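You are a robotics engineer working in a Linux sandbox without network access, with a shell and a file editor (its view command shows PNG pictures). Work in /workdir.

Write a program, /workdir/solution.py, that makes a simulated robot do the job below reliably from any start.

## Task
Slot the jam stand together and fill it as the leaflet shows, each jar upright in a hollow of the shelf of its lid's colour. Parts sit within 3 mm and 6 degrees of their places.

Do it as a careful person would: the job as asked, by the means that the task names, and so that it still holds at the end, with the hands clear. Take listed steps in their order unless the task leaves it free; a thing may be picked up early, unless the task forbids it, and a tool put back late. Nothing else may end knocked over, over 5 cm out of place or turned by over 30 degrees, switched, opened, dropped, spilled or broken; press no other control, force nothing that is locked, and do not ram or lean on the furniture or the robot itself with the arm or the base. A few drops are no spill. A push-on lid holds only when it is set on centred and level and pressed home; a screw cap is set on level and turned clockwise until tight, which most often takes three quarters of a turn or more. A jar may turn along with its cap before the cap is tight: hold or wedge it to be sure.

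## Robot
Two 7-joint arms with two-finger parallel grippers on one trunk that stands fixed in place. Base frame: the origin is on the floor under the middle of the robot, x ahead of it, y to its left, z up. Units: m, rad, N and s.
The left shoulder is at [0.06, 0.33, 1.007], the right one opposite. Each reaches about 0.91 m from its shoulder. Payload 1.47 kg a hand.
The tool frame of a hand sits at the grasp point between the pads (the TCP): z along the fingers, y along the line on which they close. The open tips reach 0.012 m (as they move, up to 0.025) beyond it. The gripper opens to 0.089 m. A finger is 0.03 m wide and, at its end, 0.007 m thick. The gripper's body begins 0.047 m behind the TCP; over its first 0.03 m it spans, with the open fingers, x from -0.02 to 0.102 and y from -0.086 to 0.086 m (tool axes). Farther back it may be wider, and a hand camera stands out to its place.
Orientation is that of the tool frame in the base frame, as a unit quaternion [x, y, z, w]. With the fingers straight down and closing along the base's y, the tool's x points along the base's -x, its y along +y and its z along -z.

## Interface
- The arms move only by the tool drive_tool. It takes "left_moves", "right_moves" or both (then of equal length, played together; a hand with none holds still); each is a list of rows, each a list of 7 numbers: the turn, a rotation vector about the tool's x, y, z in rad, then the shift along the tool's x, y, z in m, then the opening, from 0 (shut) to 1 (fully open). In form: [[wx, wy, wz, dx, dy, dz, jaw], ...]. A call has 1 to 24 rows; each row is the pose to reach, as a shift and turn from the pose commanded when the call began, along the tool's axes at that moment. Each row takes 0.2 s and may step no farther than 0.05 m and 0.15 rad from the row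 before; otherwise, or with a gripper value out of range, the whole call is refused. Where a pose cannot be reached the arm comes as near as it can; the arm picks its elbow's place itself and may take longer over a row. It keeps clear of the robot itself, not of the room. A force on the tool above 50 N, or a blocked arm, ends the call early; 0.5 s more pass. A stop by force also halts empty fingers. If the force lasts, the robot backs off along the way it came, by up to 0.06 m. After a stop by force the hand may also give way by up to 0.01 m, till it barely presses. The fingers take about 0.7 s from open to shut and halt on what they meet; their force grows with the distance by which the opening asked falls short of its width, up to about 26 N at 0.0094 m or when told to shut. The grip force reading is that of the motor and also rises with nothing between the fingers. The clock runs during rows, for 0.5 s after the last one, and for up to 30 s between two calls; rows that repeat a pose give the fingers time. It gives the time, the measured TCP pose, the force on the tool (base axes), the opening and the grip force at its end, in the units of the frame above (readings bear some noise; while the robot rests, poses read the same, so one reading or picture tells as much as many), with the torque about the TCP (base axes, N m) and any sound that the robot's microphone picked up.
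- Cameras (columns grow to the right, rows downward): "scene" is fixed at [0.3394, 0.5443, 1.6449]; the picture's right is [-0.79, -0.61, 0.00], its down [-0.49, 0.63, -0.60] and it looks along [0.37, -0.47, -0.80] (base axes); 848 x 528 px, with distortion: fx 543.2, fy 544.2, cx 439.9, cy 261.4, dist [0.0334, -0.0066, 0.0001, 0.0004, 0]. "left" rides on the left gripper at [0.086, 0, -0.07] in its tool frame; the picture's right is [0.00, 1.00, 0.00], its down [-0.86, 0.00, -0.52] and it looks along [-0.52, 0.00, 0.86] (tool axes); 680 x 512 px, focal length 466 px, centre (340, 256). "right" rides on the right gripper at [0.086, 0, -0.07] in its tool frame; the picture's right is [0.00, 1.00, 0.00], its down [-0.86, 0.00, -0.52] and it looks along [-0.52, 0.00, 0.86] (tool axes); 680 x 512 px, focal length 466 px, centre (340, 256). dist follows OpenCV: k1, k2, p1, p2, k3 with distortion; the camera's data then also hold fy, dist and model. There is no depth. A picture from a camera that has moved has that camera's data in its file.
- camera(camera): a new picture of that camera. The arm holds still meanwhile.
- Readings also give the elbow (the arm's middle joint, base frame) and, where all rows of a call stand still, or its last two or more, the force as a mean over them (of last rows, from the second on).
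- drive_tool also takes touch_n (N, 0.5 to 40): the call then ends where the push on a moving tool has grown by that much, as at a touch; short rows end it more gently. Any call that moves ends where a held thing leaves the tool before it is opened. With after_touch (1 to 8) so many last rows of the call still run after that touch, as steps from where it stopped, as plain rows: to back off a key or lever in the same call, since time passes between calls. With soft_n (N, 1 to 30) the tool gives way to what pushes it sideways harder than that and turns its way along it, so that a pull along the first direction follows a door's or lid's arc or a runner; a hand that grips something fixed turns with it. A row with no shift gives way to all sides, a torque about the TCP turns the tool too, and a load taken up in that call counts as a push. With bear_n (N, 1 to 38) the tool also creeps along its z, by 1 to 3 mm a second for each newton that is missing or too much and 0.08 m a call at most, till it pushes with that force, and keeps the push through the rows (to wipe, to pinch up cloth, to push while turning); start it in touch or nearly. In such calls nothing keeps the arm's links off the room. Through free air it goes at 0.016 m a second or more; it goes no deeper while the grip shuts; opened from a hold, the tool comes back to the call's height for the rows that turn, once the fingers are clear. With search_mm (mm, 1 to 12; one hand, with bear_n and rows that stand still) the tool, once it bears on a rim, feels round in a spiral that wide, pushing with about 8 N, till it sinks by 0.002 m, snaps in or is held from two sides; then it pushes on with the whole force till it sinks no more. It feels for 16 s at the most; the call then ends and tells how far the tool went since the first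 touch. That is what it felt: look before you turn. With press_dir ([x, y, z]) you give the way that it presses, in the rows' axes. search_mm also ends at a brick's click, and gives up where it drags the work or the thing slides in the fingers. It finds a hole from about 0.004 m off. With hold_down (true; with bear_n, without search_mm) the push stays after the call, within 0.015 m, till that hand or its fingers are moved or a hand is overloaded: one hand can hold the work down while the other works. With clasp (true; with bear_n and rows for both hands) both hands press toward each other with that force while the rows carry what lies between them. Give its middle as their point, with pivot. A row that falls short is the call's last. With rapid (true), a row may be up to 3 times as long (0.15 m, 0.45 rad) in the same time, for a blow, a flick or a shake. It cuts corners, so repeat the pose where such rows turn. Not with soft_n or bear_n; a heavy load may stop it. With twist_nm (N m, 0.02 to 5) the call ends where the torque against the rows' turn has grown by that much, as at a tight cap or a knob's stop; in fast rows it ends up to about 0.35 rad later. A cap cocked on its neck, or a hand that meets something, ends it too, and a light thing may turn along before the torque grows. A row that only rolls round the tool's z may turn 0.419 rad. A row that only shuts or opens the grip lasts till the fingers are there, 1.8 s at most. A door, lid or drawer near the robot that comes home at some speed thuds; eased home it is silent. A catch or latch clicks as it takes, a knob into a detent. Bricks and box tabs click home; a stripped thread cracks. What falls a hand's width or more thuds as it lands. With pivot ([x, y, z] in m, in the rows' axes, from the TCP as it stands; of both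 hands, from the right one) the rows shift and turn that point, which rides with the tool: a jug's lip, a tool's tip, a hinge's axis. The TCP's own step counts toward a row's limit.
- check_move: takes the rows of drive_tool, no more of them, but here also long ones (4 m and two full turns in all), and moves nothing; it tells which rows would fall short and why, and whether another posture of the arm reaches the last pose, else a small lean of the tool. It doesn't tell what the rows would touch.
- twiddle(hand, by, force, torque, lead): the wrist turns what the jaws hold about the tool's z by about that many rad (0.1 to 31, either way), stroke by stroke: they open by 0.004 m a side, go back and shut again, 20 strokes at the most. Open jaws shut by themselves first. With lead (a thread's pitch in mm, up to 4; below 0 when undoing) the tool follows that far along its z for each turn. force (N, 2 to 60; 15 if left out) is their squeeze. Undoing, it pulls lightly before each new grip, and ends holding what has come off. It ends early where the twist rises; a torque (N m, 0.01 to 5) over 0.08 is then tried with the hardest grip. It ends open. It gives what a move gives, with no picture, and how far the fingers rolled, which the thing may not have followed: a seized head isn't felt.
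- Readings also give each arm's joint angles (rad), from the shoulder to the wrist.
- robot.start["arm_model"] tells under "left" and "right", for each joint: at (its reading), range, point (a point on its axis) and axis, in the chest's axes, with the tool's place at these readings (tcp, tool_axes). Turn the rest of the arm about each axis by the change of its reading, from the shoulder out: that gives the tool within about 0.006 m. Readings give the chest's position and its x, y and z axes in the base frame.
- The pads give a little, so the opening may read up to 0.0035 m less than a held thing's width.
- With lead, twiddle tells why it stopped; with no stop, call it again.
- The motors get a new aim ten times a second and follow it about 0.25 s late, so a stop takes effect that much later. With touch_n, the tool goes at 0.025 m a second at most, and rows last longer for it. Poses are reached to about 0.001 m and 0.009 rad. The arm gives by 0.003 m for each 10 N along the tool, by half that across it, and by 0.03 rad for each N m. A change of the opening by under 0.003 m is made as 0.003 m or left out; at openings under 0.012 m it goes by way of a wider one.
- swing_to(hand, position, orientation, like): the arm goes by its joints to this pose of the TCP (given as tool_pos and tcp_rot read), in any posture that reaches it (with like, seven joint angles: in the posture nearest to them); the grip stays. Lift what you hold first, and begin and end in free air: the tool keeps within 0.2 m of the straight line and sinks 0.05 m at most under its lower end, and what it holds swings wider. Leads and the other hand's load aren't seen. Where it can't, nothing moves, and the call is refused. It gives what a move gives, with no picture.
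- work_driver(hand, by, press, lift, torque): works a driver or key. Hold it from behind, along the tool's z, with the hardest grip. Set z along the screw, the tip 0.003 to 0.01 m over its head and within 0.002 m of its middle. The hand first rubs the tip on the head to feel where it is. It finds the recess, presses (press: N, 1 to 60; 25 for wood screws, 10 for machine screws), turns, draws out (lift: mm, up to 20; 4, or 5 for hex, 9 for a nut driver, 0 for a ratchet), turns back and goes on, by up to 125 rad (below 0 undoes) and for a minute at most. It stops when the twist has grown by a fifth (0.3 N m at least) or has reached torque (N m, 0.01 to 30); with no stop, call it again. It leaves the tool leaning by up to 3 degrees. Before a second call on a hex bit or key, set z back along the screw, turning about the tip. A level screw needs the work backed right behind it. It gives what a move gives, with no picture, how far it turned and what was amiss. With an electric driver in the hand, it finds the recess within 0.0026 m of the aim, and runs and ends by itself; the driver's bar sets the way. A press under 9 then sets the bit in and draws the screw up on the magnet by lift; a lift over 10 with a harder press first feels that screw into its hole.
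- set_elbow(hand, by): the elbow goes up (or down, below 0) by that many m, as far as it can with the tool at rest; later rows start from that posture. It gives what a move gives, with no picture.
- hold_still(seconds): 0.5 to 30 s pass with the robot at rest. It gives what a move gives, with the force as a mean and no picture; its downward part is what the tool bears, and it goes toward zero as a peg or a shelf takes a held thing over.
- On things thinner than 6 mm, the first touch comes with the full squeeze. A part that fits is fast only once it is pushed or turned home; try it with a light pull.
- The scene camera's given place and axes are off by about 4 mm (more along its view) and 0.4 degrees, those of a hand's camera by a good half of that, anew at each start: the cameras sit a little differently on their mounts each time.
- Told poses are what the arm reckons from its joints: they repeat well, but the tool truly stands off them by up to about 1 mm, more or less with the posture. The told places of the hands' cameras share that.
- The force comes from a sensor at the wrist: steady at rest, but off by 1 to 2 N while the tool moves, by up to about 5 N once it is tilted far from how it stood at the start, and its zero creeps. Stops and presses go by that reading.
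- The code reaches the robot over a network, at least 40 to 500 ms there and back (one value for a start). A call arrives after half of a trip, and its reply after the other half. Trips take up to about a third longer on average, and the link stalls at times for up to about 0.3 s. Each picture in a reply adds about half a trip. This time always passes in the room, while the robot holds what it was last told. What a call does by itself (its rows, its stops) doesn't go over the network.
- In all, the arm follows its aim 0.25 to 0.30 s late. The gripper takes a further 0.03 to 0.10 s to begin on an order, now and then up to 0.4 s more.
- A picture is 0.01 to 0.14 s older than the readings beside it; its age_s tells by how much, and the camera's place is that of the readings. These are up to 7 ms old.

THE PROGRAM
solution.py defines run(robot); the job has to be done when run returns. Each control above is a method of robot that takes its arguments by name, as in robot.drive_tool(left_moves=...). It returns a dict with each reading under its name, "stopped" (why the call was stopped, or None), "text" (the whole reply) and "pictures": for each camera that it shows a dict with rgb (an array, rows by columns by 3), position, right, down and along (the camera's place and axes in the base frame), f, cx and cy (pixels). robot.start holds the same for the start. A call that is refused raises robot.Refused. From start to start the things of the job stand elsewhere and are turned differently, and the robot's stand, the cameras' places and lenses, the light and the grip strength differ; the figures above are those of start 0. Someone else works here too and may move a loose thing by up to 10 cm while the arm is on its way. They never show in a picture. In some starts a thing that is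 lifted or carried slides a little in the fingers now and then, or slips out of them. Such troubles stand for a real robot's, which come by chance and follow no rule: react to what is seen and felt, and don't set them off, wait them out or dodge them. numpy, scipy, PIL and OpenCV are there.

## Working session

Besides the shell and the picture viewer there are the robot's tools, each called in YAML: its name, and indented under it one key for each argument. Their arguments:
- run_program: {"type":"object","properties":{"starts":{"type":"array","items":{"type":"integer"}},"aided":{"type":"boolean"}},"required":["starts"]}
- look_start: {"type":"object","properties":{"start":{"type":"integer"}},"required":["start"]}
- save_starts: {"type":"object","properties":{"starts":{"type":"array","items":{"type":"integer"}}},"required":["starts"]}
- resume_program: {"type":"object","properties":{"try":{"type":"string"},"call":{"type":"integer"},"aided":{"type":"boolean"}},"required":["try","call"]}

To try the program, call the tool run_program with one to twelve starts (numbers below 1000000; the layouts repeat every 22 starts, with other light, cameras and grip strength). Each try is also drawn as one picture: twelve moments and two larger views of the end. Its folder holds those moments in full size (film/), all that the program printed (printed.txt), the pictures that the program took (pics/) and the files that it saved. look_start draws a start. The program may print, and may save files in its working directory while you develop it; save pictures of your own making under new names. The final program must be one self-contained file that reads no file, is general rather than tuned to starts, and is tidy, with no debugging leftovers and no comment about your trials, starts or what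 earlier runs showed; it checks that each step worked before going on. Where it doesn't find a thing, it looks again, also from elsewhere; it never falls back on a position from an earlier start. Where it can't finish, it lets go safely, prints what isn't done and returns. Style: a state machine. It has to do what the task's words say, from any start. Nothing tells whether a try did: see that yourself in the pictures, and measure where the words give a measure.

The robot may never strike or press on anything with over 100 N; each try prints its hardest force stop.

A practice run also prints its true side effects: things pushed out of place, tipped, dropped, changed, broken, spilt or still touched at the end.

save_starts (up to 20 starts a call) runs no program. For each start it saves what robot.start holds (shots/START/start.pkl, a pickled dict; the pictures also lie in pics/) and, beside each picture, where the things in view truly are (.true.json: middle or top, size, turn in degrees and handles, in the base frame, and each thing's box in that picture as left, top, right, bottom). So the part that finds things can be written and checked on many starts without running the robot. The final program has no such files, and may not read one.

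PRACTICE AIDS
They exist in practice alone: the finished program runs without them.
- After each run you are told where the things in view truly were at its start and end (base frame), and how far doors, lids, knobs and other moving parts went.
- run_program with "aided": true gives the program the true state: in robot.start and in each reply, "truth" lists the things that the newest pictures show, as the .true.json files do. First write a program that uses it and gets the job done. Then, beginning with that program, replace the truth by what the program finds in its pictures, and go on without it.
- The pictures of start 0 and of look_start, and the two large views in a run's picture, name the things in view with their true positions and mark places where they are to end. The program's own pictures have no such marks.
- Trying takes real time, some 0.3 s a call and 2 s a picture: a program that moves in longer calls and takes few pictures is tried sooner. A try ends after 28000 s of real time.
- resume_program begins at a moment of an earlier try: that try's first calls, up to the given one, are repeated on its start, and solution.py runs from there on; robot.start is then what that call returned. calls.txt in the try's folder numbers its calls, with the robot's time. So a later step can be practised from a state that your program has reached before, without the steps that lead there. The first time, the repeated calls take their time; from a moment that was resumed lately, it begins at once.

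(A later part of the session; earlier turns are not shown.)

```bash
cd /workdir && cat src/a_core.py src/b_parts.py
```

```text
import contextlib
import copy
import itertools
from collections import Counter
from dataclasses import dataclass
from enum import Enum, auto

import cv2
import numpy as np
from scipy import ndimage
from scipy.spatial.transform import Rotation

MM = 1e-3
DEG = np.pi / 180
UP = np.array([0.0, 0.0, 1.0])


# ---------------------------------------------------------------- poses (4 x 4)

def pose(position=(0, 0, 0), axes=None):
    T = np.eye(4)
    T[:3, 3] = position
    if axes is not None:
        T[:3, :3] = axes
    return T


def turn(vector):
    return Rotation.from_rotvec(vector).as_matrix()


def level(x, y, z, yaw=0.0):
    return pose((x, y, z), turn((0, 0, yaw)))


def inverse(T):
    return pose(-T[:3, :3].T @ T[:3, 3], T[:3, :3].T)


def apply(T, points):
    return np.asarray(points) @ T[:3, :3].T + T[:3, 3]


def moved(T, shift):
    return pose(T[:3, 3] + shift, T[:3, :3])


def twist_of(T):
    """Rotation vector and shift of a pose, as one row of six."""
    return np.r_[Rotation.from_matrix(T[:3, :3]).as_rotvec(), T[:3, 3]]


def from_twist(twist):
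    return pose(twist[3:], turn(twist[:3]))


def adjoint(T):
    """Carries a twist from T's own frame into the frame that T is given in."""
    R = T[:3, :3]
    return np.block([[R, 0 * R], [np.cross(T[:3, 3], R.T).T, R]])


def yaw_of(T):
    return np.arctan2(T[1, 0], T[0, 0])


def wrap(angle):
    return (angle + np.pi) % (2 * np.pi) - np.pi


def gap(A, B):
    """Distance and angle between two poses."""
    twist = twist_of(inverse(A) @ B)
    return np.linalg.norm(twist[3:]), np.linalg.norm(twist[:3])


def blend(A, B, share):
    return A @ from_twist(twist_of(inverse(A) @ B) * share)


def hand_down(heading, lean=0.0):
    """Tool axes with the camera on the side of `heading`, fingers swung that way by `lean`."""
    return turn((0, 0, heading)) @ turn((0, -lean, 0)) @ np.diag([1.0, -1.0, -1.0])


def heading_of(T):
    return np.arctan2(T[0, 1], -T[1, 1])


# ---------------------------------------------------------------- boxes

@dataclass
class Boxes:
    """Oriented boxes: centres (n, 3), axes as columns (n, 3, 3), half sizes (n, 3)."""
    centre: np.ndarray
    axes: np.ndarray
    half: np.ndarray

    @staticmethod
    def of(spans):
        """From rows of x0, x1, y0, y1, z0, z1 in millimetres."""
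        s = np.array(spans, float).reshape(-1, 3, 2) * MM
        return Boxes(s.mean(2), np.tile(np.eye(3), (len(s), 1, 1)), abs(s[..., 1] - s[..., 0]) / 2)

    @staticmethod
    def join(sets):
        sets = [NOTHING, *sets]
        return Boxes(*(np.concatenate([getattr(b, k) for b in sets]) for k in ("centre", "axes", "half")))

    def at(self, T):
        return Boxes(apply(T, self.centre), T[:3, :3] @ self.axes, self.half)

    def grown(self, margin):
        return Boxes(self.centre, self.axes, self.half + margin)

    def clearance(self, other, cap=0.03):
        """Least separation from the other boxes (below 0 where they cut), at most `cap`."""
        reach_a = np.einsum("nij,nj->ni", abs(self.axes), self.half)
        reach_b = np.einsum("nij,nj->ni", abs(other.axes), other.half)
        apart = abs(other.centre[None] - self.centre[:, None]) - reach_a[:, None] - reach_b[None]
        i, j = np.nonzero(apart.max(2) < cap)
        if not len(i):
            return cap
        A, B = self.axes[i].transpose(0, 2, 1), other.axes[j].transpose(0, 2, 1)
        crossed = np.cross(A[:, :, None], B[:, None]).reshape(-1, 9, 3)
        length = np.linalg.norm(crossed, axis=2, keepdims=True)
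        lines = np.concatenate([A, B, np.where(length > 1e-3, crossed / (length + 1e-12), A[:, :1])], 1)
        apart = (abs(np.einsum("nki,ni->nk", lines, other.centre[j] - self.centre[i]))
                 - np.einsum("nkj,nj->nk", abs(lines @ self.axes[i]), self.half[i])
                 - np.einsum("nkj,nj->nk", abs(lines @ other.axes[j]), other.half[j]))
        return min(cap, apart.max(1).min())

    def contain(self, points):
        return (abs((points - self.centre[:, None]) @ self.axes) < self.half[:, None]).all(2).any(0)

    def hide(self, eye, points, slack=0.3 * MM):
        """Which points lie behind one of the boxes, seen from `eye`."""
        if not len(self.half) or not len(points):
            return np.zeros(len(points), bool)
        start = np.einsum("ni,nij->nj", eye - self.centre, self.axes)[:, None]
        ray = (points - eye) @ self.axes
        ray = np.where(abs(ray) < 1e-9, 1e-9, ray)
        half = (self.half - slack)[:, None]
        t0, t1 = (-half - start) / ray, (half - start) / ray
        enter, leave = np.minimum(t0, t1).max(2), np.maximum(t0, t1).min(2)
        return ((enter < leave) & (enter < 1) & (leave > 0)).any(0)


NOTHING = Boxes.of([])


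def cylinder(radius, z0, z1):
    """Four crossed boxes that enclose an upright cylinder (millimetres)."""
    slab = Boxes.of([(-radius, radius, -0.415 * radius, 0.415 * radius, z0, z1)])
    return Boxes.join(slab.at(level(0, 0, 0, k * np.pi / 4)) for k in range(4))


def rod(a, b, radius):
    z = (b - a) / np.linalg.norm(b - a)
    x = np.cross(z, UP if abs(z[2]) < 0.9 else (1.0, 0.0, 0.0))
    x /= np.linalg.norm(x)
    return Boxes(((a + b) / 2)[None], np.array([x, np.cross(z, x), z]).T[None],
                 np.array([[radius, radius, np.linalg.norm(b - a) / 2]]))


# ---------------------------------------------------------------- the gripper's shape

FULL_OPENING = 0.089


def tip_reach(opening):
    """How far the finger tips stand beyond the TCP at an opening."""
    return np.sqrt(0.0547 ** 2 - (opening / 2 - 0.0095) ** 2) - 0.030


def pad_boxes(opening):
    w, t = opening / 2 / MM, tip_reach(opening) / MM
    return Boxes.of([(-15, 15, s * w, s * (w + 7), t - 40, t) for s in (-1, 1)])


def hand_boxes(opening, camera=True):
    """All of the gripper but its pads."""
    w, t = opening / 2 / MM, tip_reach(opening) / MM
    elbow = 55 + 0.72 * w
    spans = [(-23, 34, -52, 52, -85, -47), (-37, 37, -52, 52, -150, -85), (-38, 38, -53, 53, -190, -150),
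             (-58, -30, -18, 18, -122, -83)]
    if camera:
        spans += [(72, 109, -15, 15, -101, -65), (34, 80, -6, 6, -130, -88)]
    for s in (-1, 1):
        spans += [(-8, 8, s * (w + 7), s * (w + 13), t - 42, t - 11),
                  (-16, 16, s * (w + 1), s * (w + 18), -50, t - 40),
                  (-7, 7, s * (w + 18), s * (w + 30), -50, t - 46),
                  (-7, 7, s * (w + 18), s * elbow, -92, t - 57)]
    return Boxes.of(spans)


def gripper_boxes(opening, camera=True):
    return Boxes.join([pad_boxes(opening), hand_boxes(opening, camera)])


# ---------------------------------------------------------------- arm kinematics

UPPER_ARM = np.array([0.0525, 0.0, 0.293])
FOREARM = np.array([-0.0775, 0.0, 0.3425])
WRIST_TO_TCP = np.array([-0.076, 0.0, 0.2468])
STRAIGHT_ELBOW = np.arctan2(UPPER_ARM[0], UPPER_ARM[2]) - np.arctan2(FOREARM[0], FOREARM[2])


class Kinematics:
    """Closed-form postures of one arm, one for each angle of its last joint."""

    def __init__(self, model, chest):
        self.shoulder = np.array(model["point"][0]) + chest
        self.range = np.array(model["range"])
        sign = np.sign(model["axis"][0][2])
        self.signs = np.array([sign, 1, sign, 1, sign, 1, sign])
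        self.roll = np.linspace(-2.95, 2.95, 119)
        self.unroll = turn(np.outer(-self.roll, UP))

    def postures(self, T):
        """Joint angles (n, 7), elbows and wrists (n, 3) of the postures that reach T."""
        R6 = T[:3, :3] @ np.diag([-1.0, -1.0, 1.0]) @ self.unroll
        reach = T[:3, 3] - R6 @ WRIST_TO_TCP - self.shoulder
        a, b = np.linalg.norm(UPPER_ARM), np.linalg.norm(FOREARM)
        cosine = ((reach ** 2).sum(1) - a * a - b * b) / (2 * a * b)
        keep = np.tile(np.flatnonzero(abs(cosine) < 1), 2)
        if not len(keep):
            return np.zeros((0, 7)), np.zeros((0, 3)), np.zeros((0, 3))
        side = np.repeat([-1, 1], len(keep) // 2)
        R6, reach, q7 = R6[keep], reach[keep], self.roll[keep]
        q4 = STRAIGHT_ELBOW + np.arccos(cosine[keep])
        unbend = turn(np.outer(-q4, (0, 1, 0)))
        g = unbend @ UPPER_ARM + FOREARM
        rx, rz = (reach * R6[..., 0]).sum(1), (reach * R6[..., 2]).sum(1)
        ratio = g[:, 2] / np.hypot(rx, rz)
        q6 = wrap(side * np.arccos(np.clip(ratio, -1, 1)) - np.arctan2(rx, rz))
        z4 = np.cos(q6)[:, None] * R6[..., 2] - np.sin(q6)[:, None] * R6[..., 0]
        x4 = (reach - g[:, 2:] * z4) / g[:, :1]
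        y4 = np.cross(z4, x4)
        q5 = np.arctan2(-(x4 * R6[..., 1]).sum(1), (y4 * R6[..., 1]).sum(1))
        R3 = np.stack([x4, y4, z4], 2) @ unbend
        q1, q2 = np.arctan2(R3[:, 1, 2], R3[:, 0, 2]), np.arccos(np.clip(R3[:, 2, 2], -1, 1))
        q3 = np.arctan2(R3[:, 2, 1], -R3[:, 2, 0])
        back = abs(q1) + abs(q3) > np.pi
        q1, q2, q3 = wrap(q1 + back * np.pi), np.where(back, -q2, q2), wrap(q3 + back * np.pi)
        q = np.stack([q1, q2, q3, q4, q5, q6, q7], 1) * self.signs
        good = (abs(ratio) < 1) & (q > self.range[:, 0] + 0.1).all(1) & (q < self.range[:, 1] - 0.1).all(1)
        return q[good], (self.shoulder + R3 @ UPPER_ARM)[good], (self.shoulder + reach)[good]

    def best(self, T):
        """(strain, joints, elbow, wrist) of the easiest elbow-up posture at T, or None."""
        q, elbow, wrist = self.postures(T)
        good = elbow[:, 2] > (self.shoulder[2] + wrist[:, 2]) / 2 + 0.03
        good &= (q[:, 3] > 0.68) & (q[:, 3] < 2.8) & (abs(q[:, 4]) < 2.2)
        if not good.any():
            return None
        q, elbow, wrist = q[good], elbow[good], wrist[good]
        strain = (4 * np.maximum(1.15 - q[:, 3], 0) ** 2 + 4 * np.maximum(q[:, 3] - 2.6, 0) ** 2
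                  + 0.05 * q[:, 2] ** 2 + 0.05 * q[:, 4] ** 2 + np.maximum(abs(q[:, 6]) - 2.3, 0) ** 2
                  + np.maximum(0.3 - q[:, 5], 0) ** 2)
        k = np.argmin(strain)
        return strain[k], q[k], elbow[k], wrist[k]

    def bearing(self, point):
        return np.arctan2(*(point - self.shoulder)[1::-1])

    def within_reach(self, T):
        """T, drawn toward the middle of the arm's range as far as it takes to reach it with some slack."""
        radius = np.linalg.norm((T[:3, 3] - self.shoulder)[:2])
        outward = apply(level(0, 0, 0, self.bearing(T[:3, 3])), (1, 0, 0))
        for shift in np.arange(0, 0.48 - radius, np.copysign(5 * MM, 0.48 - radius)):
            if self.best(moved(T, shift * outward)) is not None:
                return moved(T, shift * outward)
        return T


# ---------------------------------------------------------------- the kit's shapes

@dataclass
class Edges:
    """Points on edges, each with its direction, its two faces' normals and widths, and a tone.

    The tone is +1 where the first face is the brighter one, -1 where it is the darker, else 0.
    """
    point: np.ndarray
    along: np.ndarray
    normals: np.ndarray
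    widths: np.ndarray
    tone: np.ndarray

    @staticmethod
    def line(a, b, normals, widths, tone=0, step=3.0):
        """From a to b in millimetres, with the first face on the left as seen from outside."""
        a, b = np.array(a, float), np.array(b, float)
        length = np.linalg.norm(b - a)
        n = max(1, int(length / step))
        points = a + np.outer((np.arange(n) + 0.5) / n, b - a)
        return Edges(points * MM, np.tile((b - a) / length, (n, 1)), np.tile(np.array(normals, float), (n, 1, 1)),
                     np.tile(np.array(widths) * MM, (n, 1)), np.full(n, tone))

    @staticmethod
    def join(sets):
        return Edges(*map(np.concatenate, zip(*(vars(edges).values() for edges in sets))))

    def only(self, keep):
        return Edges(*(value[keep] for value in vars(self).values()))

    def at(self, T):
        R = T[:3, :3]
        return Edges(apply(T, self.point), self.along @ R.T, self.normals @ R.T, self.widths, self.tone)


def rectangle(x, y, width, depth, cut=0.0):
    """Corners, anticlockwise; `cut` bevels them."""
    a, b = width / 2, depth / 2
    half = [(a, cut - b), (a, b - cut), (a - cut, b), (cut - a, b)] if cut else [(a, -b), (a, b)]
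    return np.vstack([half, -np.array(half)]) + (x, y)


def polygon(x, y, radius, sides):
    angles = np.arange(sides) * 2 * np.pi / sides
    return np.c_[x + radius * np.cos(angles), y + radius * np.sin(angles)]


def marking(corners, tone, step=3.0):
    """Outline of a hole (tone -1) or a label (tone +1) in a top face at z = 0."""
    return Edges.join(Edges.line((*a, 0), (*b, 0), (UP, UP), (1e3, 1e3), tone, step)
                      for a, b in zip(corners, np.roll(corners, -1, 0)))


def prism(corners, z0, z1, step=3.0, rounded=False):
    """Outer edges of an extruded outline; with `rounded`, all but those of its bevelled corners."""
    run = np.roll(corners, -1, 0) - corners
    length = np.linalg.norm(run, axis=1)
    wall = np.c_[run[:, 1], -run[:, 0], 0 * length] / length[:, None]
    lines = []
    for k, a in enumerate(corners):
        b = a + run[k]
        if not rounded or length[k] > 20:
            lines += [Edges.line((*a, z1), (*b, z1), (UP, wall[k]), (50, z1 - z0), 0, step),
                      Edges.line((*b, z0), (*a, z0), (-UP, wall[k]), (50, z1 - z0), 0, step)]
        if not rounded and np.cross(wall[k - 1], wall[k])[2] > 0:
            lines.append(Edges.line((*a, z0), (*a, z1), wall[[k - 1, k]], length[[k - 1, k]], 0, step / 2))
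    return Edges.join(lines)


def loft(rings):
    """Outline of a softly edged body through rings (corners, z) from the bottom up; it has no creases."""
    rings = np.array([np.c_[corners, np.full(len(corners), z)] for corners, z in rings])
    run = np.roll(rings, -1, 1) - rings
    walls = np.cross(run[1:], np.diff(rings, axis=0))
    cap = np.broadcast_to(UP, rings[:1].shape)
    faces = np.concatenate([-cap, walls / np.linalg.norm(walls, axis=2, keepdims=True), cap])
    return Edges.join(Edges.line(rings[i, k], rings[i, k] + run[i, k], faces[[i + 1, i], k], (0.01, 0.01))
                      for i, k in np.ndindex(rings.shape[:2]))


@dataclass(eq=False)
class Shape:
    edges: Edges
    boxes: Boxes
    convex: bool = False
    glossy: bool = False    # a wall that shows as a narrow strip mirrors what lies behind it


SLOT_X = 96
STEP_Y = {"purple": 61, "orange": 0, "red": -61}
STEP_Z = {"purple": 92.3, "orange": 64.3, "red": 36.3}
HOLLOW_X = (-58, 0, 58)
TAB, STEM, CROWN = 12, 10.7, 2.5
SHELF_THICKNESS, HOLLOW_DEPTH, JAR_HEIGHT = 10, 6, 42


def foot_shape():
    """Origin in the middle of the top face, y toward the back."""
    slots = [marking(rectangle(x, y, 10.4, depth), -1)
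             for x in (-SLOT_X, SLOT_X) for y, depth in ((45, 61.4), (-60, 31.4))]
    body = prism(rectangle(0, 0, 230, 210, 8), -17.5, 0, step=6, rounded=True)
    return Shape(Edges.join([body, *slots, marking(rectangle(0, -94.2, 100.4, 16.2), 1, 4)]),
                 Boxes.of([(-115, 115, -105, 105, -20, 0)]))


def side_shape():
    """Origin in the middle of the body's lower edge, y toward the high end."""
    outline, spans, tabs = [(-91.3, 0)], [], []
    for a, b in ((-75, -45), (15, 75)):
        outline += [(a, 0), (a, -TAB), (b, -TAB), (b, 0)]
        spans.append((-4.5, 4.5, a, b, -TAB, 1))
    outline.append((91.3, 0))
    for y, z in zip(STEP_Y.values(), STEP_Z.values()):
        outline += [(outline[-1][0], z), (y - 30.3, z)]
        spans += [(-4.5, 4.5, y - 30.5, 91.5, 0, z), (-4.5, 4.5, y - 11, y + 11, z - 1, z + STEM)]
        stem = rectangle(0, y, 9, 22)
        corners = prism(stem, z, z + STEM)
        crown = loft([(stem, z), (stem, z + STEM), (rectangle(0, y, 6.6, 19.6), z + STEM + CROWN)])
        tabs += [corners.only(corners.along[:, 2] > 0.9), crown.only(crown.point[:, 2] > (z + 1) * MM)]
    body = prism(np.array(outline), -4.5, 4.5).at(pose(axes=np.roll(np.eye(3), 1, 0)))
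    under_tab = (body.normals[..., 2].max(1) > 0.9) & (abs((body.point[:, 1] / MM + 30.5) % 61 - 30.5) < 11.5)
    return Shape(Edges.join([body.only(~under_tab), *tabs]), Boxes.of(spans))


def shelf_shape():
    """Origin in the middle of the top face, x along its length."""
    holes = [marking(rectangle(x, 0, 10.4, 23.4), -1) for x in (-SLOT_X, SLOT_X)]
    holes += [slot.at(pose(-SHELF_THICKNESS * MM * UP, turn((np.pi, 0, 0)))) for slot in holes]
    holes += [marking(polygon(x, 0, 20, 16), -1, 2.5) for x in HOLLOW_X]
    body = prism(rectangle(0, 0, 220, 58, 4), -SHELF_THICKNESS, 0, step=4, rounded=True)
    spans = [(-90.8, 90.8, -29, 29), (-110, -101.2, -29, 29), (101.2, 110, -29, 29),
             (-110, 110, -29, -11.7), (-110, 110, 11.7, 29)]
    return Shape(Edges.join([body, *holes]), Boxes.of([(*span, -SHELF_THICKNESS, 0) for span in spans]), glossy=True)


def jar_shape():
    """Origin in the middle of the lid."""
    lid = loft([(polygon(0, 0, radius, 48), z) for radius, z in ((19, -10), (18.7, -1.2), (17.5, 0))])
    glass = loft([(polygon(0, 0, 18.85, 48), z) for z in (-39, -20)])
    edges = [lid, glass.only(glass.point[:, 2] < -30 * MM), marking(polygon(0, 0, 15.1, 48), 1)]
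    return Shape(Edges.join(edges), cylinder(19, -JAR_HEIGHT, 0), convex=True)


FOOT, SIDE, SHELF, JAR = foot_shape(), side_shape(), shelf_shape(), jar_shape()
```

```bash
cd /workdir && cat src/c_vision.py
```

```text
# ---------------------------------------------------------------- pictures and edge fitting

class View:
    """One picture with its camera; `mount` corrects the told camera pose."""

    def __init__(self, picture, mount=np.eye(4), screens=NOTHING):
        u, _, vt = np.linalg.svd(np.array([picture[k] for k in ("right", "down", "along")]).T)
        self.told = pose(picture["position"], u @ vt)
        self.mount = mount
        self.screens = screens
        self.focal = np.array([picture["f"], picture.get("fy", picture["f"])])
        self.middle = np.array([picture["cx"], picture["cy"]]) - 0.5
        self.radial = picture.get("dist", (0.0, 0.0))[:2]
        self.rgb = np.asarray(picture["rgb"], np.float32)
        self.image = np.log(cv2.GaussianBlur(self.rgb, (0, 0), 0.7) + 30)

    @property
    def camera(self):
        return self.told @ self.mount

    @property
    def eye(self):
        return self.camera[:3, 3]

    def project(self, points):
        local = apply(inverse(self.camera), points)
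        flat = np.where(local[..., 2:] > 0.01, local[..., :2] / np.maximum(local[..., 2:], 0.01), 2.0)
        r2 = np.minimum((flat ** 2).sum(-1, keepdims=True), 1.5)
        return self.middle + self.focal * flat * (1 + self.radial[0] * r2 + self.radial[1] * r2 ** 2)

    def holds(self, pixels, border=4):
        return ((pixels > border) & (pixels < np.array(self.rgb.shape[1::-1]) - 1 - border)).all(-1)

    def shows(self, points, others=NOTHING):
        seen = self.holds(self.project(points))
        seen[seen] = ~Boxes.join([self.screens, others]).hide(self.eye, points[seen])
        return seen

    def sample(self, pixels):
        grid = pixels.reshape(len(pixels), -1, 2).astype(np.float32)
        values = cv2.remap(self.image, grid, None, cv2.INTER_LINEAR, borderMode=cv2.BORDER_REPLICATE)
        return values.reshape(*pixels.shape[:-1], 3)


def visible_edges(view, shape, T, others):
    """The edges that stand out in the picture: outlines, and creases between two broad faces."""
    edges = shape.edges.at(T)
    sight = view.eye - edges.point
    distance = np.linalg.norm(sight, axis=1, keepdims=True)
    breadth = np.einsum("nki,ni->nk", edges.normals, sight) * edges.widths * view.focal[0] / distance ** 2
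    mirroring = shape.glossy & (breadth.max(1) > 1.4) & (breadth.max(1) < 5)
    keep = (breadth.prod(1) < 0) & ~mirroring | (breadth.min(1) > 5)
    keep &= abs((edges.along * sight / distance).sum(1)) < 0.95
    keep[keep] = view.shows(edges.point[keep], others if shape.convex else Boxes.join([others, shape.boxes.at(T)]))
    return shape.edges.only(keep)


def seek_edges(view, edges, reach):
    """For each edge point: the nearest strong edge in the picture, its normal and its strength."""
    pixels = view.project(edges.point)
    along = view.project(edges.point + edges.along * MM) - pixels
    along /= np.linalg.norm(along, axis=1, keepdims=True)
    normal = np.c_[along[:, 1], -along[:, 0]]
    steps = np.arange(-2 * reach - 3, 2 * reach + 4) / 2
    grid = (pixels[:, None, None] + steps[:, None, None] * normal[:, None, None]
            + np.arange(-2, 3)[:, None] * along[:, None, None])
    profile = np.exp(view.sample(grid)).mean(2)
    rise = (profile[:, 2:] - profile[:, :-2]) / profile.mean((1, 2), keepdims=True)
    slope = np.linalg.norm(rise, axis=2) * (rise.sum(2) * edges.tone[:, None] >= 0)
    before, here, after = slope[:, :-2], slope[:, 1:-1], slope[:, 2:]
    peak = here * ((here >= before) & (here > after))
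    best = np.argmax(peak * np.exp(-(steps[2:-2] / reach) ** 2), 1)
    before, here, after, peak = (a[np.arange(len(best)), best] for a in (before, here, after, peak))
    offset = steps[2:-2][best] + np.clip(0.25 * (after - before) / (2 * here - before - after + 1e-9), -0.3, 0.3)
    return pixels + offset[:, None] * normal, normal, peak ** 2 / (peak ** 2 + 0.04 ** 2)


def spread(tilt, yaw, across, up):
    """Expected errors of a pose as six twists in the base's axes, from degrees and millimetres."""
    return np.diag([tilt * DEG, tilt * DEG, yaw * DEG, across * MM, across * MM, up * MM])


def leverage(view, edges):
    """For each edge point, the level direction in which a shift of the part would show there."""
    across = np.cross(edges.along, edges.point - view.eye)
    return across[:, :2] / np.linalg.norm(across, axis=1, keepdims=True)


def firmness(view, shape, T, others):
    """How many visible edge points hold a shape in the level direction in which the fewest do."""
    pulls = leverage(view, visible_edges(view, shape, T, others).at(T))
    return np.linalg.eigvalsh(pulls.T @ pulls)[0]


@dataclass
class Fit:
    """A measured pose, the share of its `count` edge points that agree, and the weight of its twists."""
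    pose: np.ndarray
    support: float = 0.0
    count: int = 0
    information: np.ndarray = None

    @property
    def evidence(self):
        return self.support * self.count / (self.count + 10)

    @property
    def proof(self):
        """How many more points agree than would by chance."""
        return (self.support - 0.5) * self.count


def fit(views, shape, guess, doubt, others=NOTHING, reaches=(8, 5, 3, 2, 2), draw=np.zeros(6)):
    """Lay a shape's edges on the pictures, beginning `draw` times the expected errors off the guess."""
    doubt = adjoint(pose(axes=guess[:3, :3].T)) @ doubt
    prior = np.linalg.inv(doubt @ doubt.T)
    T = guess @ from_twist(doubt @ draw)
    for reach in reaches:
        seen = [(view, visible_edges(view, shape, T, others)) for view in views]
        seen = [(view, edges) for view, edges in seen if len(edges.point) >= 12]
        if not seen:
            return Fit(guess)
        found, normal, strength = map(np.concatenate, zip(*(seek_edges(v, edges.at(T), reach) for v, edges in seen)))

        def misfit(P):
            return ((np.concatenate([v.project(apply(P, edges.point)) for v, edges in seen]) - found) * normal).sum(1)

        error = misfit(T)
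        J = np.array([misfit(T @ from_twist(step)) - error for step in np.eye(6) * 1e-5]).T / 1e-5
        for scale in (0.7, 0.45, 0.3, 0.3):
            weight = strength / (1 + (error / (scale * reach + 0.3)) ** 2) ** 2
            information = J.T @ (weight[:, None] * J)
            pull = J.T @ (weight * error) + prior @ twist_of(inverse(guess) @ T)
            T = T @ from_twist(-np.linalg.solve(information + prior, pull))
            error = misfit(T)
    zoom = np.concatenate([v.focal[0] / np.linalg.norm(edges.at(T).point - v.eye, axis=1) for v, edges in seen])
    agree = strength * (abs(error) < np.maximum(1.2, 0.25 * MM * zoom))
    pulls = (np.concatenate([leverage(v, edges.at(T)) for v, edges in seen]) @ polygon(0, 0, 1, 36).T) ** 2
    weakest = ((agree @ pulls + 2) / (pulls.sum(0) + 2)).min()
    return Fit(T, min(agree.mean(), weakest + 0.15), len(found), information)


def refit(views, shape, guess, doubt, others, starts=12, reaches=(8, 5, 3, 2, 2)):
    """A fit that starts again from round the guess where it fails to take hold."""
    best = fit(views, shape, guess, doubt, others, reaches)
    for draw in np.random.default_rng(0).normal(size=(starts, 6)):
        if best.support > 0.78 or not best.count:
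            break
        other = fit(views, shape, guess, doubt, others, reaches, draw)
        if other.support > best.support + 0.08:
            best = other
    return best


MOUNT_SPREAD = np.array([0.005, 0.005, 0.005, 3 * MM, 3 * MM, 5 * MM])
ARM_SPREAD = np.array([0.0006, 0.0006, 0.0006, 0.3 * MM, 0.3 * MM, 0.3 * MM])


def calibrate(sightings):
    """The mount that brings one camera's sightings (view, part, fit) of level parts into agreement."""
    views = list(dict.fromkeys(view for view, _, _ in sightings))
    parts = list(dict.fromkeys(part for _, part, _ in sightings))
    spread = np.r_[MOUNT_SPREAD, np.tile(ARM_SPREAD, len(views)), np.ones(3 * len(parts))]
    normal, pull = np.diag(spread ** -2), np.zeros(len(spread))
    for view, part, seen in sightings:
        in_camera = inverse(view.camera) @ seen.pose
        v, p = 6 + 6 * views.index(view), 6 + 6 * len(views) + 3 * parts.index(part)
        J = np.zeros((6, len(spread)))
        J[:, :6] = J[:, v:v + 6] = adjoint(inverse(in_camera))
        J[2:5, p:p + 3] = -np.eye(3)
        normal += J.T @ seen.information @ J
        pull += J.T @ seen.information @ twist_of(inverse(view.told @ in_camera) @ part.pose)
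    return from_twist(np.linalg.solve(normal, pull)[:6])


# ---------------------------------------------------------------- searching a picture

class EdgeMaps:
    """How well pictures, laid flat on planes of some heights, show edges of each direction."""

    def __init__(self, views, area, cell, radius, others):
        self.views, self.cell, self.others = views, cell, others
        self.rim = int(radius / cell) + 2
        ticks = (np.arange(low - self.rim * cell, high + self.rim * cell, cell) for low, high in zip(*area))
        self.xy = np.stack(np.meshgrid(*ticks, indexing="ij"), -1)
        self.planes = {}

    def flatten(self, view, z):
        """Where the plane is seen, the gradient's squares, and the gradient of brightness."""
        points = np.dstack([self.xy, np.full(self.xy.shape[:2], z)])
        pixels = view.project(points).astype(np.float32)
        blur = 0.4 * self.cell * view.focal[0] / max(view.eye[2] - z, 0.05)
        flat = cv2.remap(cv2.GaussianBlur(view.image, (0, 0), blur), pixels, None, cv2.INTER_LINEAR)
        sparse = points[::3, ::3]
        seen = view.shows(sparse.reshape(-1, 3), self.others).reshape(sparse.shape[:2])
        seen = seen.repeat(3, 0).repeat(3, 1)[:len(flat), :flat.shape[1]] & view.holds(pixels)
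        gx, gy = np.gradient(flat, axis=(0, 1))
        squares = np.array([np.einsum("ijc,ijc->ij", a, b) for a, b in ((gx, gx), (gx, gy), (gy, gy))])
        return seen, *(seen * squares / (squares[0] + squares[2] + 0.07 ** 2)), gx.sum(2), gy.sum(2)

    def plane(self, storey):
        """Maps for 16 directions of edges that are brighter on their left, then for 8 of either tone."""
        if storey not in self.planes:
            total, count = np.zeros((16, *self.xy.shape[:2]), np.float32), np.float32(0.3)
            for view in self.views:
                seen, xx, xy, yy, gx, gy = self.flatten(view, storey * self.cell)
                count = count + seen
                for sector, (y, x) in enumerate(np.float32(polygon(0, 0, 1, 16)[:8] * (1, -1))):
                    strength = (x * x * xx + 2 * x * y * xy + y * y * yy) ** 2
                    rising = strength * (x * gx + y * gy > 0)
                    total[sector] += rising
                    total[sector + 8] += strength - rising
            self.planes[storey] = ((np.concatenate([total, total[:8] + total[8:]]) + 0.1) / count * 255).astype(np.uint8)
        return self.planes[storey]

    def score(self, edges):
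        """Mean strength of the edges, for each place of the area that they may be shifted to."""
        sector = np.round(np.arctan2(edges.along[:, 1], edges.along[:, 0]) * 8 / np.pi).astype(int)
        layers = np.where(edges.tone == 0, 16 + sector % 8, (sector + 8 * (edges.tone < 0)) % 16)
        cells = np.round(edges.point / self.cell).astype(int) + (self.rim, self.rim, 0)
        rows, columns = (size - 2 * self.rim for size in self.xy.shape[:2])
        total = np.zeros((rows, columns), np.uint16)
        for (i, j, storey), layer in zip(cells.tolist(), layers.tolist()):
            total += self.plane(storey)[layer, i:i + rows, j:j + columns]
        return total / np.float32(255 * len(cells))


def plan_view(shape, attitude, most=110):
    """A sample of the near-level edges that show from straight above."""
    edges = shape.edges.at(attitude)
    rise = edges.normals[..., 2]
    sharp = (rise.min(1) < 0.1) | (edges.widths.min(1) > MM)
    edges = edges.only((rise.max(1) >= 0.1) & sharp & (abs(edges.along[:, 2]) < 0.8))
    if not shape.convex:
        edges = edges.only(~shape.boxes.at(attitude).hide(attitude[:3, 3] + 10 * UP, edges.point))
    return edges.only(np.random.default_rng(0).permutation(len(edges.point))[:most])


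def search(maps, shape, attitudes, yaws, most):
    """Likeliest poses of a shape that rests in one of the attitudes, turned and shifted on the level."""
    places = maps.xy[maps.rim:-maps.rim, maps.rim:-maps.rim]
    best, choice, trials = np.zeros(places.shape[:2], np.float32), np.zeros(places.shape[:2], int), []
    for attitude in attitudes:
        edges = plan_view(shape, attitude)
        for turning in (level(0, 0, 0, yaw) for yaw in yaws):
            score = maps.score(edges.at(turning))
            choice[score > best] = len(trials)
            best = np.maximum(best, score)
            trials.append(turning @ attitude)
    poses = []
    while len(poses) < most and best.max() > 0.37:
        peak = np.unravel_index(best.argmax(), best.shape)
        poses.append(level(*places[peak], 0) @ trials[choice[peak]])
        best[abs(places - places[peak]).max(2) < 0.017] = 0
    return poses
```

```bash
cd /workdir && cat src/f_world.py
```

```text
# ---------------------------------------------------------------- what is known of the table

TABLE_Z = 0.75
TABLE = Boxes.of([(100, 1500, -1200, 1200, 700, TABLE_Z / MM)])
WORK_AREA = np.array([(0.22, -0.8), (1.0, 0.65)])
KINDS = {FOOT: "foot", SIDE: "side", SHELF: "shelf", JAR: "jar"}
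KIT = [(FOOT, None), *((SHELF, colour) for colour in STEP_Y), *2 * [(SIDE, None)],
       *3 * [(JAR, colour) for colour in STEP_Y]]
REST_HEIGHT = {FOOT: 20 * MM, SIDE: 18 * MM, SHELF: 23 * MM, JAR: 47 * MM}
SURE = {FOOT: 0.72, SIDE: 0.68, SHELF: 0.68, JAR: 0.58}
PROOF = {FOOT: 60, SIDE: 65, SHELF: 75, JAR: 18}
DEPTH = {SIDE: TAB * MM, SHELF: (STEM + CROWN) * MM, JAR: HOLLOW_DEPTH * MM}
FACES = {FOOT: [], SIDE: [(0, 90, 0), (0, -90, 0), (0, 0, 0)], SHELF: [(0, 0, 0), (180, 0, 0), (90, 0, 0)],
         JAR: [(0, 0, 0)]}
TURNED_OVER = {SHELF: pose(-SHELF_THICKNESS * MM * UP, turn((np.pi, 0, 0)))}
LOOSE_DOUBT = {FOOT: spread(0.05, 0.2, 1.5, 0.3), SIDE: spread(0.7, 0.3, 0.7, 0.7),
               SHELF: spread(0.5, 0.5, 1.5, 1), JAR: spread(0.5, 0.1, 1.5, 1)}
SWAY = np.diag([0.02 * DEG, 1 * DEG, 0.2 * DEG, 0.7 * MM, 0.5 * MM, 0.03 * MM])
HUES = {"red": 4, "orange": 43, "purple": 255}


@dataclass(eq=False)
class Part:
    shape: Shape
    colour: str
    pose: np.ndarray
    held: bool = False

    def __str__(self):
        return " ".join(filter(None, (self.colour, KINDS[self.shape])))


@dataclass(eq=False)
class Seat:
    """A place in the stand, in the foot's frame."""
    shape: Shape
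    colour: str
    place: np.ndarray
    part: Part = None


def leaflet_seats():
    """The stand's places in the order of the leaflet."""
    seats = [Seat(SIDE, None, level(x * MM, 0, 0)) for x in (-SLOT_X, SLOT_X)]
    tops = {colour: level(0, y * MM, (STEP_Z[colour] + SHELF_THICKNESS) * MM) for colour, y in STEP_Y.items()}
    seats += [Seat(SHELF, colour, top) for colour, top in tops.items()]
    seats += [Seat(JAR, colour, top @ level(x * MM, 0, (JAR_HEIGHT - HOLLOW_DEPTH) * MM))
              for colour, top in tops.items() for x in HOLLOW_X]
    return seats


def tint(views, T, points):
    """Median colour of points of a top face, or None where they are hidden."""
    points = apply(T, np.c_[points, np.zeros(len(points))] * MM)
    pixels = [view.project(points[view.shows(points)]).round().astype(int) for view in views]
    colours = np.concatenate([view.rgb[at[:, 1], at[:, 0]] for view, at in zip(views, pixels)])
    return np.median(colours, axis=0) if len(colours) > 5 else None


def colour_of(views, shape, T):
    """The colour of a shelf or of a jar's lid round its white label, or None if it has none of the kit's."""
    if shape not in (SHELF, JAR):
        return None
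    ring = polygon(0, 0, 16.8, 40) if shape is JAR else np.vstack([polygon(x, 0, 24, 16) for x in HOLLOW_X])
    rgb, label = tint(views, T, ring), tint(views, T, polygon(0, 0, 12.5, 40))
    if rgb is None or shape is JAR and (label is None or label.min() < 1.15 * rgb.min()):
        return None
    hue, saturation, _ = cv2.cvtColor(np.float32([[rgb]]), cv2.COLOR_RGB2HSV)[0, 0]
    colour = min(HUES, key=lambda name: abs(wrap((hue - HUES[name]) * DEG)))
    return colour if saturation > 0.15 and abs(wrap((hue - HUES[colour]) * DEG)) < 40 * DEG else None


def resting(shape, T=np.eye(4)):
    """T, set level at the height at which the shape is laid out."""
    return level(*T[:2, 3], TABLE_Z + REST_HEIGHT[shape], yaw_of(T))


def fallen(shape, tilt):
    """Attitudes of a shape that has come down on one of its faces, on top of anything, tilted any way."""
    for face, way in itertools.product(FACES[shape], polygon(0, 0, tilt, 8 if tilt else 1)):
        axes = turn((*way, 0)) @ turn(np.array(face) * DEG)
        boxes = shape.boxes.at(pose(axes=axes))
        lowest = (boxes.centre[:, 2] - (abs(boxes.axes[:, 2]) * boxes.half).sum(1)).min()
        for height in np.arange(0, 0.06, 0.018) if tilt else np.arange(0, 0.135, 0.011):
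            yield pose((TABLE_Z + height - lowest) * UP, axes)


def yaws_of(shape):
    return np.arange(0, 1 if shape is JAR else 360, 3) * DEG


def nearest_way(shape, T, like):
    """T, turned to that one of the shape's equal ways round which is nearest to `like`."""
    step = 2 * np.pi / SYMMETRY[shape] if shape is not JAR else 1e-6
    return T @ level(0, 0, 0, step * np.round(yaw_of(inverse(T) @ like) / step))


def around(place, reach):
    return np.array([place[:2] - reach, place[:2] + reach])


class World:
    """The parts found so far, the stand's seats, and the berths in which the parts were laid out."""

    def __init__(self):
        self.parts, self.berths, self.lost = [], [], []
        self.seats = leaflet_seats()

    @property
    def foot(self):
        return next((part for part in self.parts if part.shape is FOOT), None)

    def stand(self):
        return [self.foot] + [seat.part for seat in self.seats if seat.part]

    def missing(self):
        return Counter(KIT) - Counter((part.shape, part.colour) for part in self.parts)

    def lacks(self, shape):
        return any(wanted is shape for wanted, _ in self.missing())

    def forget(self, part):
        self.parts = [other for other in self.parts if other is not part]
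        self.lost.append(part)
        self.fill_seats()

    # -- what is in the way

    def solids(self, *but):
        return Boxes.join([TABLE] + [part.shape.boxes.at(part.pose) for part in self.parts if part not in but])

    def outward(self):
        """Level axes along the foot's edges, with x leading away from the robot."""
        return turn(wrap(4 * yaw_of(self.foot.pose)) / 4 * UP) if self.foot else np.eye(3)

    def backdrop(self):
        """The room beyond the foot that is left to the leaning leaflet."""
        if not self.foot:
            return NOTHING
        beyond = pose((*self.foot.pose[:2, 3], TABLE_Z), self.outward()) @ pose((0.13, 0, 0), turn((0, 35 * DEG, 0)))
        return Boxes.of([(0, 250, -350, 350, 0, 330)]).at(beyond)

    def cover(self, part):
        """All that may hide a part's edges, or crowd them as a tab does its slot's."""
        in_slots = part.shape is SIDE and not part.held and part.pose[2, 2] > 0.98
        slots = Boxes.of([(-20, 20, -85, 85, -18, -0.5)] if in_slots else [])
        others = self.solids(part).at(pose(-MM * UP)).grown(np.array([2, 2, 0]) * MM)
        return Boxes.join([others, slots.at(part.pose)])

    def model(self, first, *others):
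        """The shape that parts make together, in the frame of the first, and all that may hide it."""
        if not others:
            return first.shape, self.cover(first)
        placed = [(part.shape, inverse(first.pose) @ part.pose) for part in (first, *others)]
        edges = Edges.join(shape.edges.at(T) for shape, T in placed)
        tabs = Boxes.join(shape.boxes.at(T).grown(3 * MM) for shape, T in placed if shape in (SIDE, JAR))
        filled = (edges.tone < 0) & tabs.contain(edges.point)
        return (Shape(edges.only(~filled), Boxes.join(shape.boxes.at(T) for shape, T in placed)),
                self.solids(first, *others))

    # -- finding and measuring

    def discover(self, views, shape, guesses, doubt):
        """Add the missing parts of a shape that the pictures show near a guess, in a seat or where they were."""
        guesses = guesses + [self.goal(seat) for seat in self.seats if seat.shape is shape and self.is_ready(seat)]
        guesses += [part.pose for part in self.lost if part.shape is shape]

        def fitted(T):
            return fit(views, shape, T, doubt, self.cover(Part(shape, None, T)), (6, 4, 3, 2))

        fits = [seen for seen in map(fitted, guesses) if seen.support > 0.55]
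        fits += [fitted(seen.pose @ TURNED_OVER[shape]) for seen in fits if shape in TURNED_OVER]
        for seen in sorted(fits, key=lambda seen: -seen.proof):
            colour = colour_of(views, shape, seen.pose)
            free = shape.boxes.at(seen.pose).clearance(self.solids()) > -6 * MM
            if seen.support > SURE[shape] and seen.proof > PROOF[shape] and free and (shape, colour) in self.missing():
                self.parts.append(Part(shape, colour, seen.pose))

    def discover_resting(self, views, area, shapes=KINDS, doubt=spread(0.3, 2, 4, 0.5)):
        for shape in filter(self.lacks, shapes):
            maps = EdgeMaps(views, area, 2 * MM, 0.16, NOTHING)
            self.discover(views, shape, search(maps, shape, [resting(shape)], yaws_of(shape), 24), doubt)

    def discover_anyhow(self, views, area):
        for shape in filter(self.lacks, KINDS):
            fine = EdgeMaps(views, area, 2 * MM, 0.05 if shape is JAR else 0.16, NOTHING)
            guesses = search(fine, shape, [resting(shape)], yaws_of(shape), 24)
            maps = fine if shape is JAR else EdgeMaps(views, area, 4 * MM, 0.16, NOTHING)
            for tilt in np.array([0, 10, 20, 32, 45]) * DEG:
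                guesses += search(maps, shape, fallen(shape, tilt), yaws_of(shape), 24)
            self.discover(views, shape, guesses, spread(5, 3, 4, 8))

    def firmness(self, view, parts):
        shape, cover = self.model(*parts)
        return firmness(view, shape, parts[0].pose, cover)

    def measure(self, views, part, doubt, **options):
        """Refine a part's pose where the pictures show it there; returns the fit."""
        seen = refit(views, part.shape, part.pose, doubt, self.cover(part), **options)
        if seen.support > SURE[part.shape]:
            part.pose = seen.pose
        return seen

    def sees(self, view, part, doubt, **options):
        return self.measure([view], part, doubt, **options).support > SURE[part.shape]

    def locate_stand(self, views):
        """Refine the pose of all that is built so far, or find where it has been moved to; False if unseen."""
        shape, cover = self.model(*self.stand())
        doubt = spread(0.05, 1, 3, 0.4)
        seen = refit(views, shape, resting(FOOT, self.foot.pose), doubt, cover)
        if seen.count and seen.evidence < 0.6:
            maps = EdgeMaps(views, around(self.foot.pose[:3, 3], 0.14), 2 * MM, 0.16, cover)
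            places = search(maps, shape, [resting(FOOT)], yaw_of(self.foot.pose) + np.arange(-60, 61, 2) * DEG, 6)
            fits = [fit(views, shape, T, doubt, cover) for T in places]
            seen = max([seen] + [f for f in fits if f.evidence > 0.7 and f.count > 100], key=lambda f: f.evidence)
        if seen.evidence < 0.6:
            return False
        change = seen.pose @ inverse(self.foot.pose)
        for part in self.stand():
            part.pose = change @ part.pose
        return True

    def align(self, view, parts):
        """Take the arm's small errors out of a view's camera pose, by the parts that it shows."""
        shape, cover = self.model(*parts)
        T = parts[0].pose
        seen = fit([view], shape, T, adjoint(pose(view.eye - T[:3, 3])) @ spread(0.1, 0.1, 0.4, 0.3), cover, (3, 2, 2))
        view.told = T @ inverse(seen.pose) @ view.told

    def measure_foot(self, views):
        """Measure the foot on its own, as the stand on it may sway by several millimetres."""
        fits = [fit(views, FOOT, self.foot.pose @ level(x * MM, 0, 0), LOOSE_DOUBT[FOOT], self.cover(self.foot))
                for x in (0, -4, 4, -8, 8)]
        seen = max(fits, key=lambda seen: seen.support)
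        if seen.evidence > 0.6:
            self.foot.pose = seen.pose

    def review(self, views):
        """Measure each part that the pictures should show, and forget those that are no longer there."""
        if self.foot and sum(self.firmness(view, self.stand()) for view in views) > 60:
            self.locate_stand(views)
        shown = [part for part in self.parts if sum(self.firmness(view, [part]) for view in views) > 20]
        loaded = [bearer.part for seat in self.seats if seat.part for bearer in self.bearers(seat)]
        for aligned in (False, True) if shown else ():
            for view in views if aligned else []:
                self.align(view, shown)
            for part in sorted(shown, key=lambda part: -part.pose[2, 3]):
                if part.shape is FOOT:
                    self.measure_foot(views)
                elif part.shape is SIDE and part in loaded:
                    self.measure(views, part, adjoint(pose(axes=part.pose[:3, :3])) @ SWAY, starts=6)
                elif self.measure(views, part, LOOSE_DOUBT[part.shape], starts=6).support < 0.5 and aligned:
                    if part not in loaded:
                        self.forget(part)

    # -- the stand

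    def bearers(self, seat):
        """The seats whose parts carry this one's."""
        below = {SIDE: None, SHELF: (SIDE, None), JAR: (SHELF, seat.colour)}[seat.shape]
        return [other for other in self.seats if (other.shape, other.colour) == below]

    def goal(self, seat):
        """Where a seat's part has to go in, as the parts that carry it stand."""
        bearers = self.bearers(seat)
        if seat.shape is SIDE:
            return self.foot.pose @ seat.place
        if seat.shape is JAR:
            shelf = nearest_way(SHELF, bearers[0].part.pose, self.foot.pose)
            return shelf @ inverse(bearers[0].place) @ seat.place
        a, b = (apply(side.part.pose, seat.place[:3, 3]) for side in bearers)
        return level(*(a + b)[:2] / 2, (self.foot.pose @ seat.place)[2, 3], np.arctan2(*(b - a)[1::-1]))

    def is_ready(self, seat):
        return self.foot and all(bearer.part for bearer in self.bearers(seat))

    def sits_in(self, part, seat):
        """Whether all of a part has entered a seat, if not yet gone home; the stand may sway."""
        if (part.shape, part.colour) != (seat.shape, seat.colour) or not self.is_ready(seat):
            return False
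        place = self.goal(seat) if seat.shape is JAR else self.foot.pose @ seat.place
        points = part.shape.edges.point
        off = abs(apply(inverse(nearest_way(part.shape, place, part.pose)) @ part.pose, points) - points).max(0)
        return (off < (14 * MM, 6 * MM, DEPTH[part.shape] - 2 * MM)).all()

    def fill_seats(self):
        for seat in self.seats:
            seat.part = next((part for part in self.parts if self.sits_in(part, seat)), None)

    def faults(self):
        """(distance, seat, push) for each push that the sides, or the shelves on them, need to stand true.

        A sway of the whole stand is taken out at the top shelf.
        """
        filled = [seat for seat in self.seats if seat.part and seat.shape is not JAR]
        for seat in filter(lambda seat: seat.shape is filled[-1].shape, filled):
            true = inverse(seat.part.pose) @ nearest_way(seat.shape, self.foot.pose @ seat.place, seat.part.pose)
            for push in PUSHES[seat.shape]:
                distance = (apply(true, push.spot) - push.spot) @ push.way
                if distance > 1.5 * MM and (push.way[2] or seat.colour in (None, "purple")):
                    yield distance, seat, push
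```

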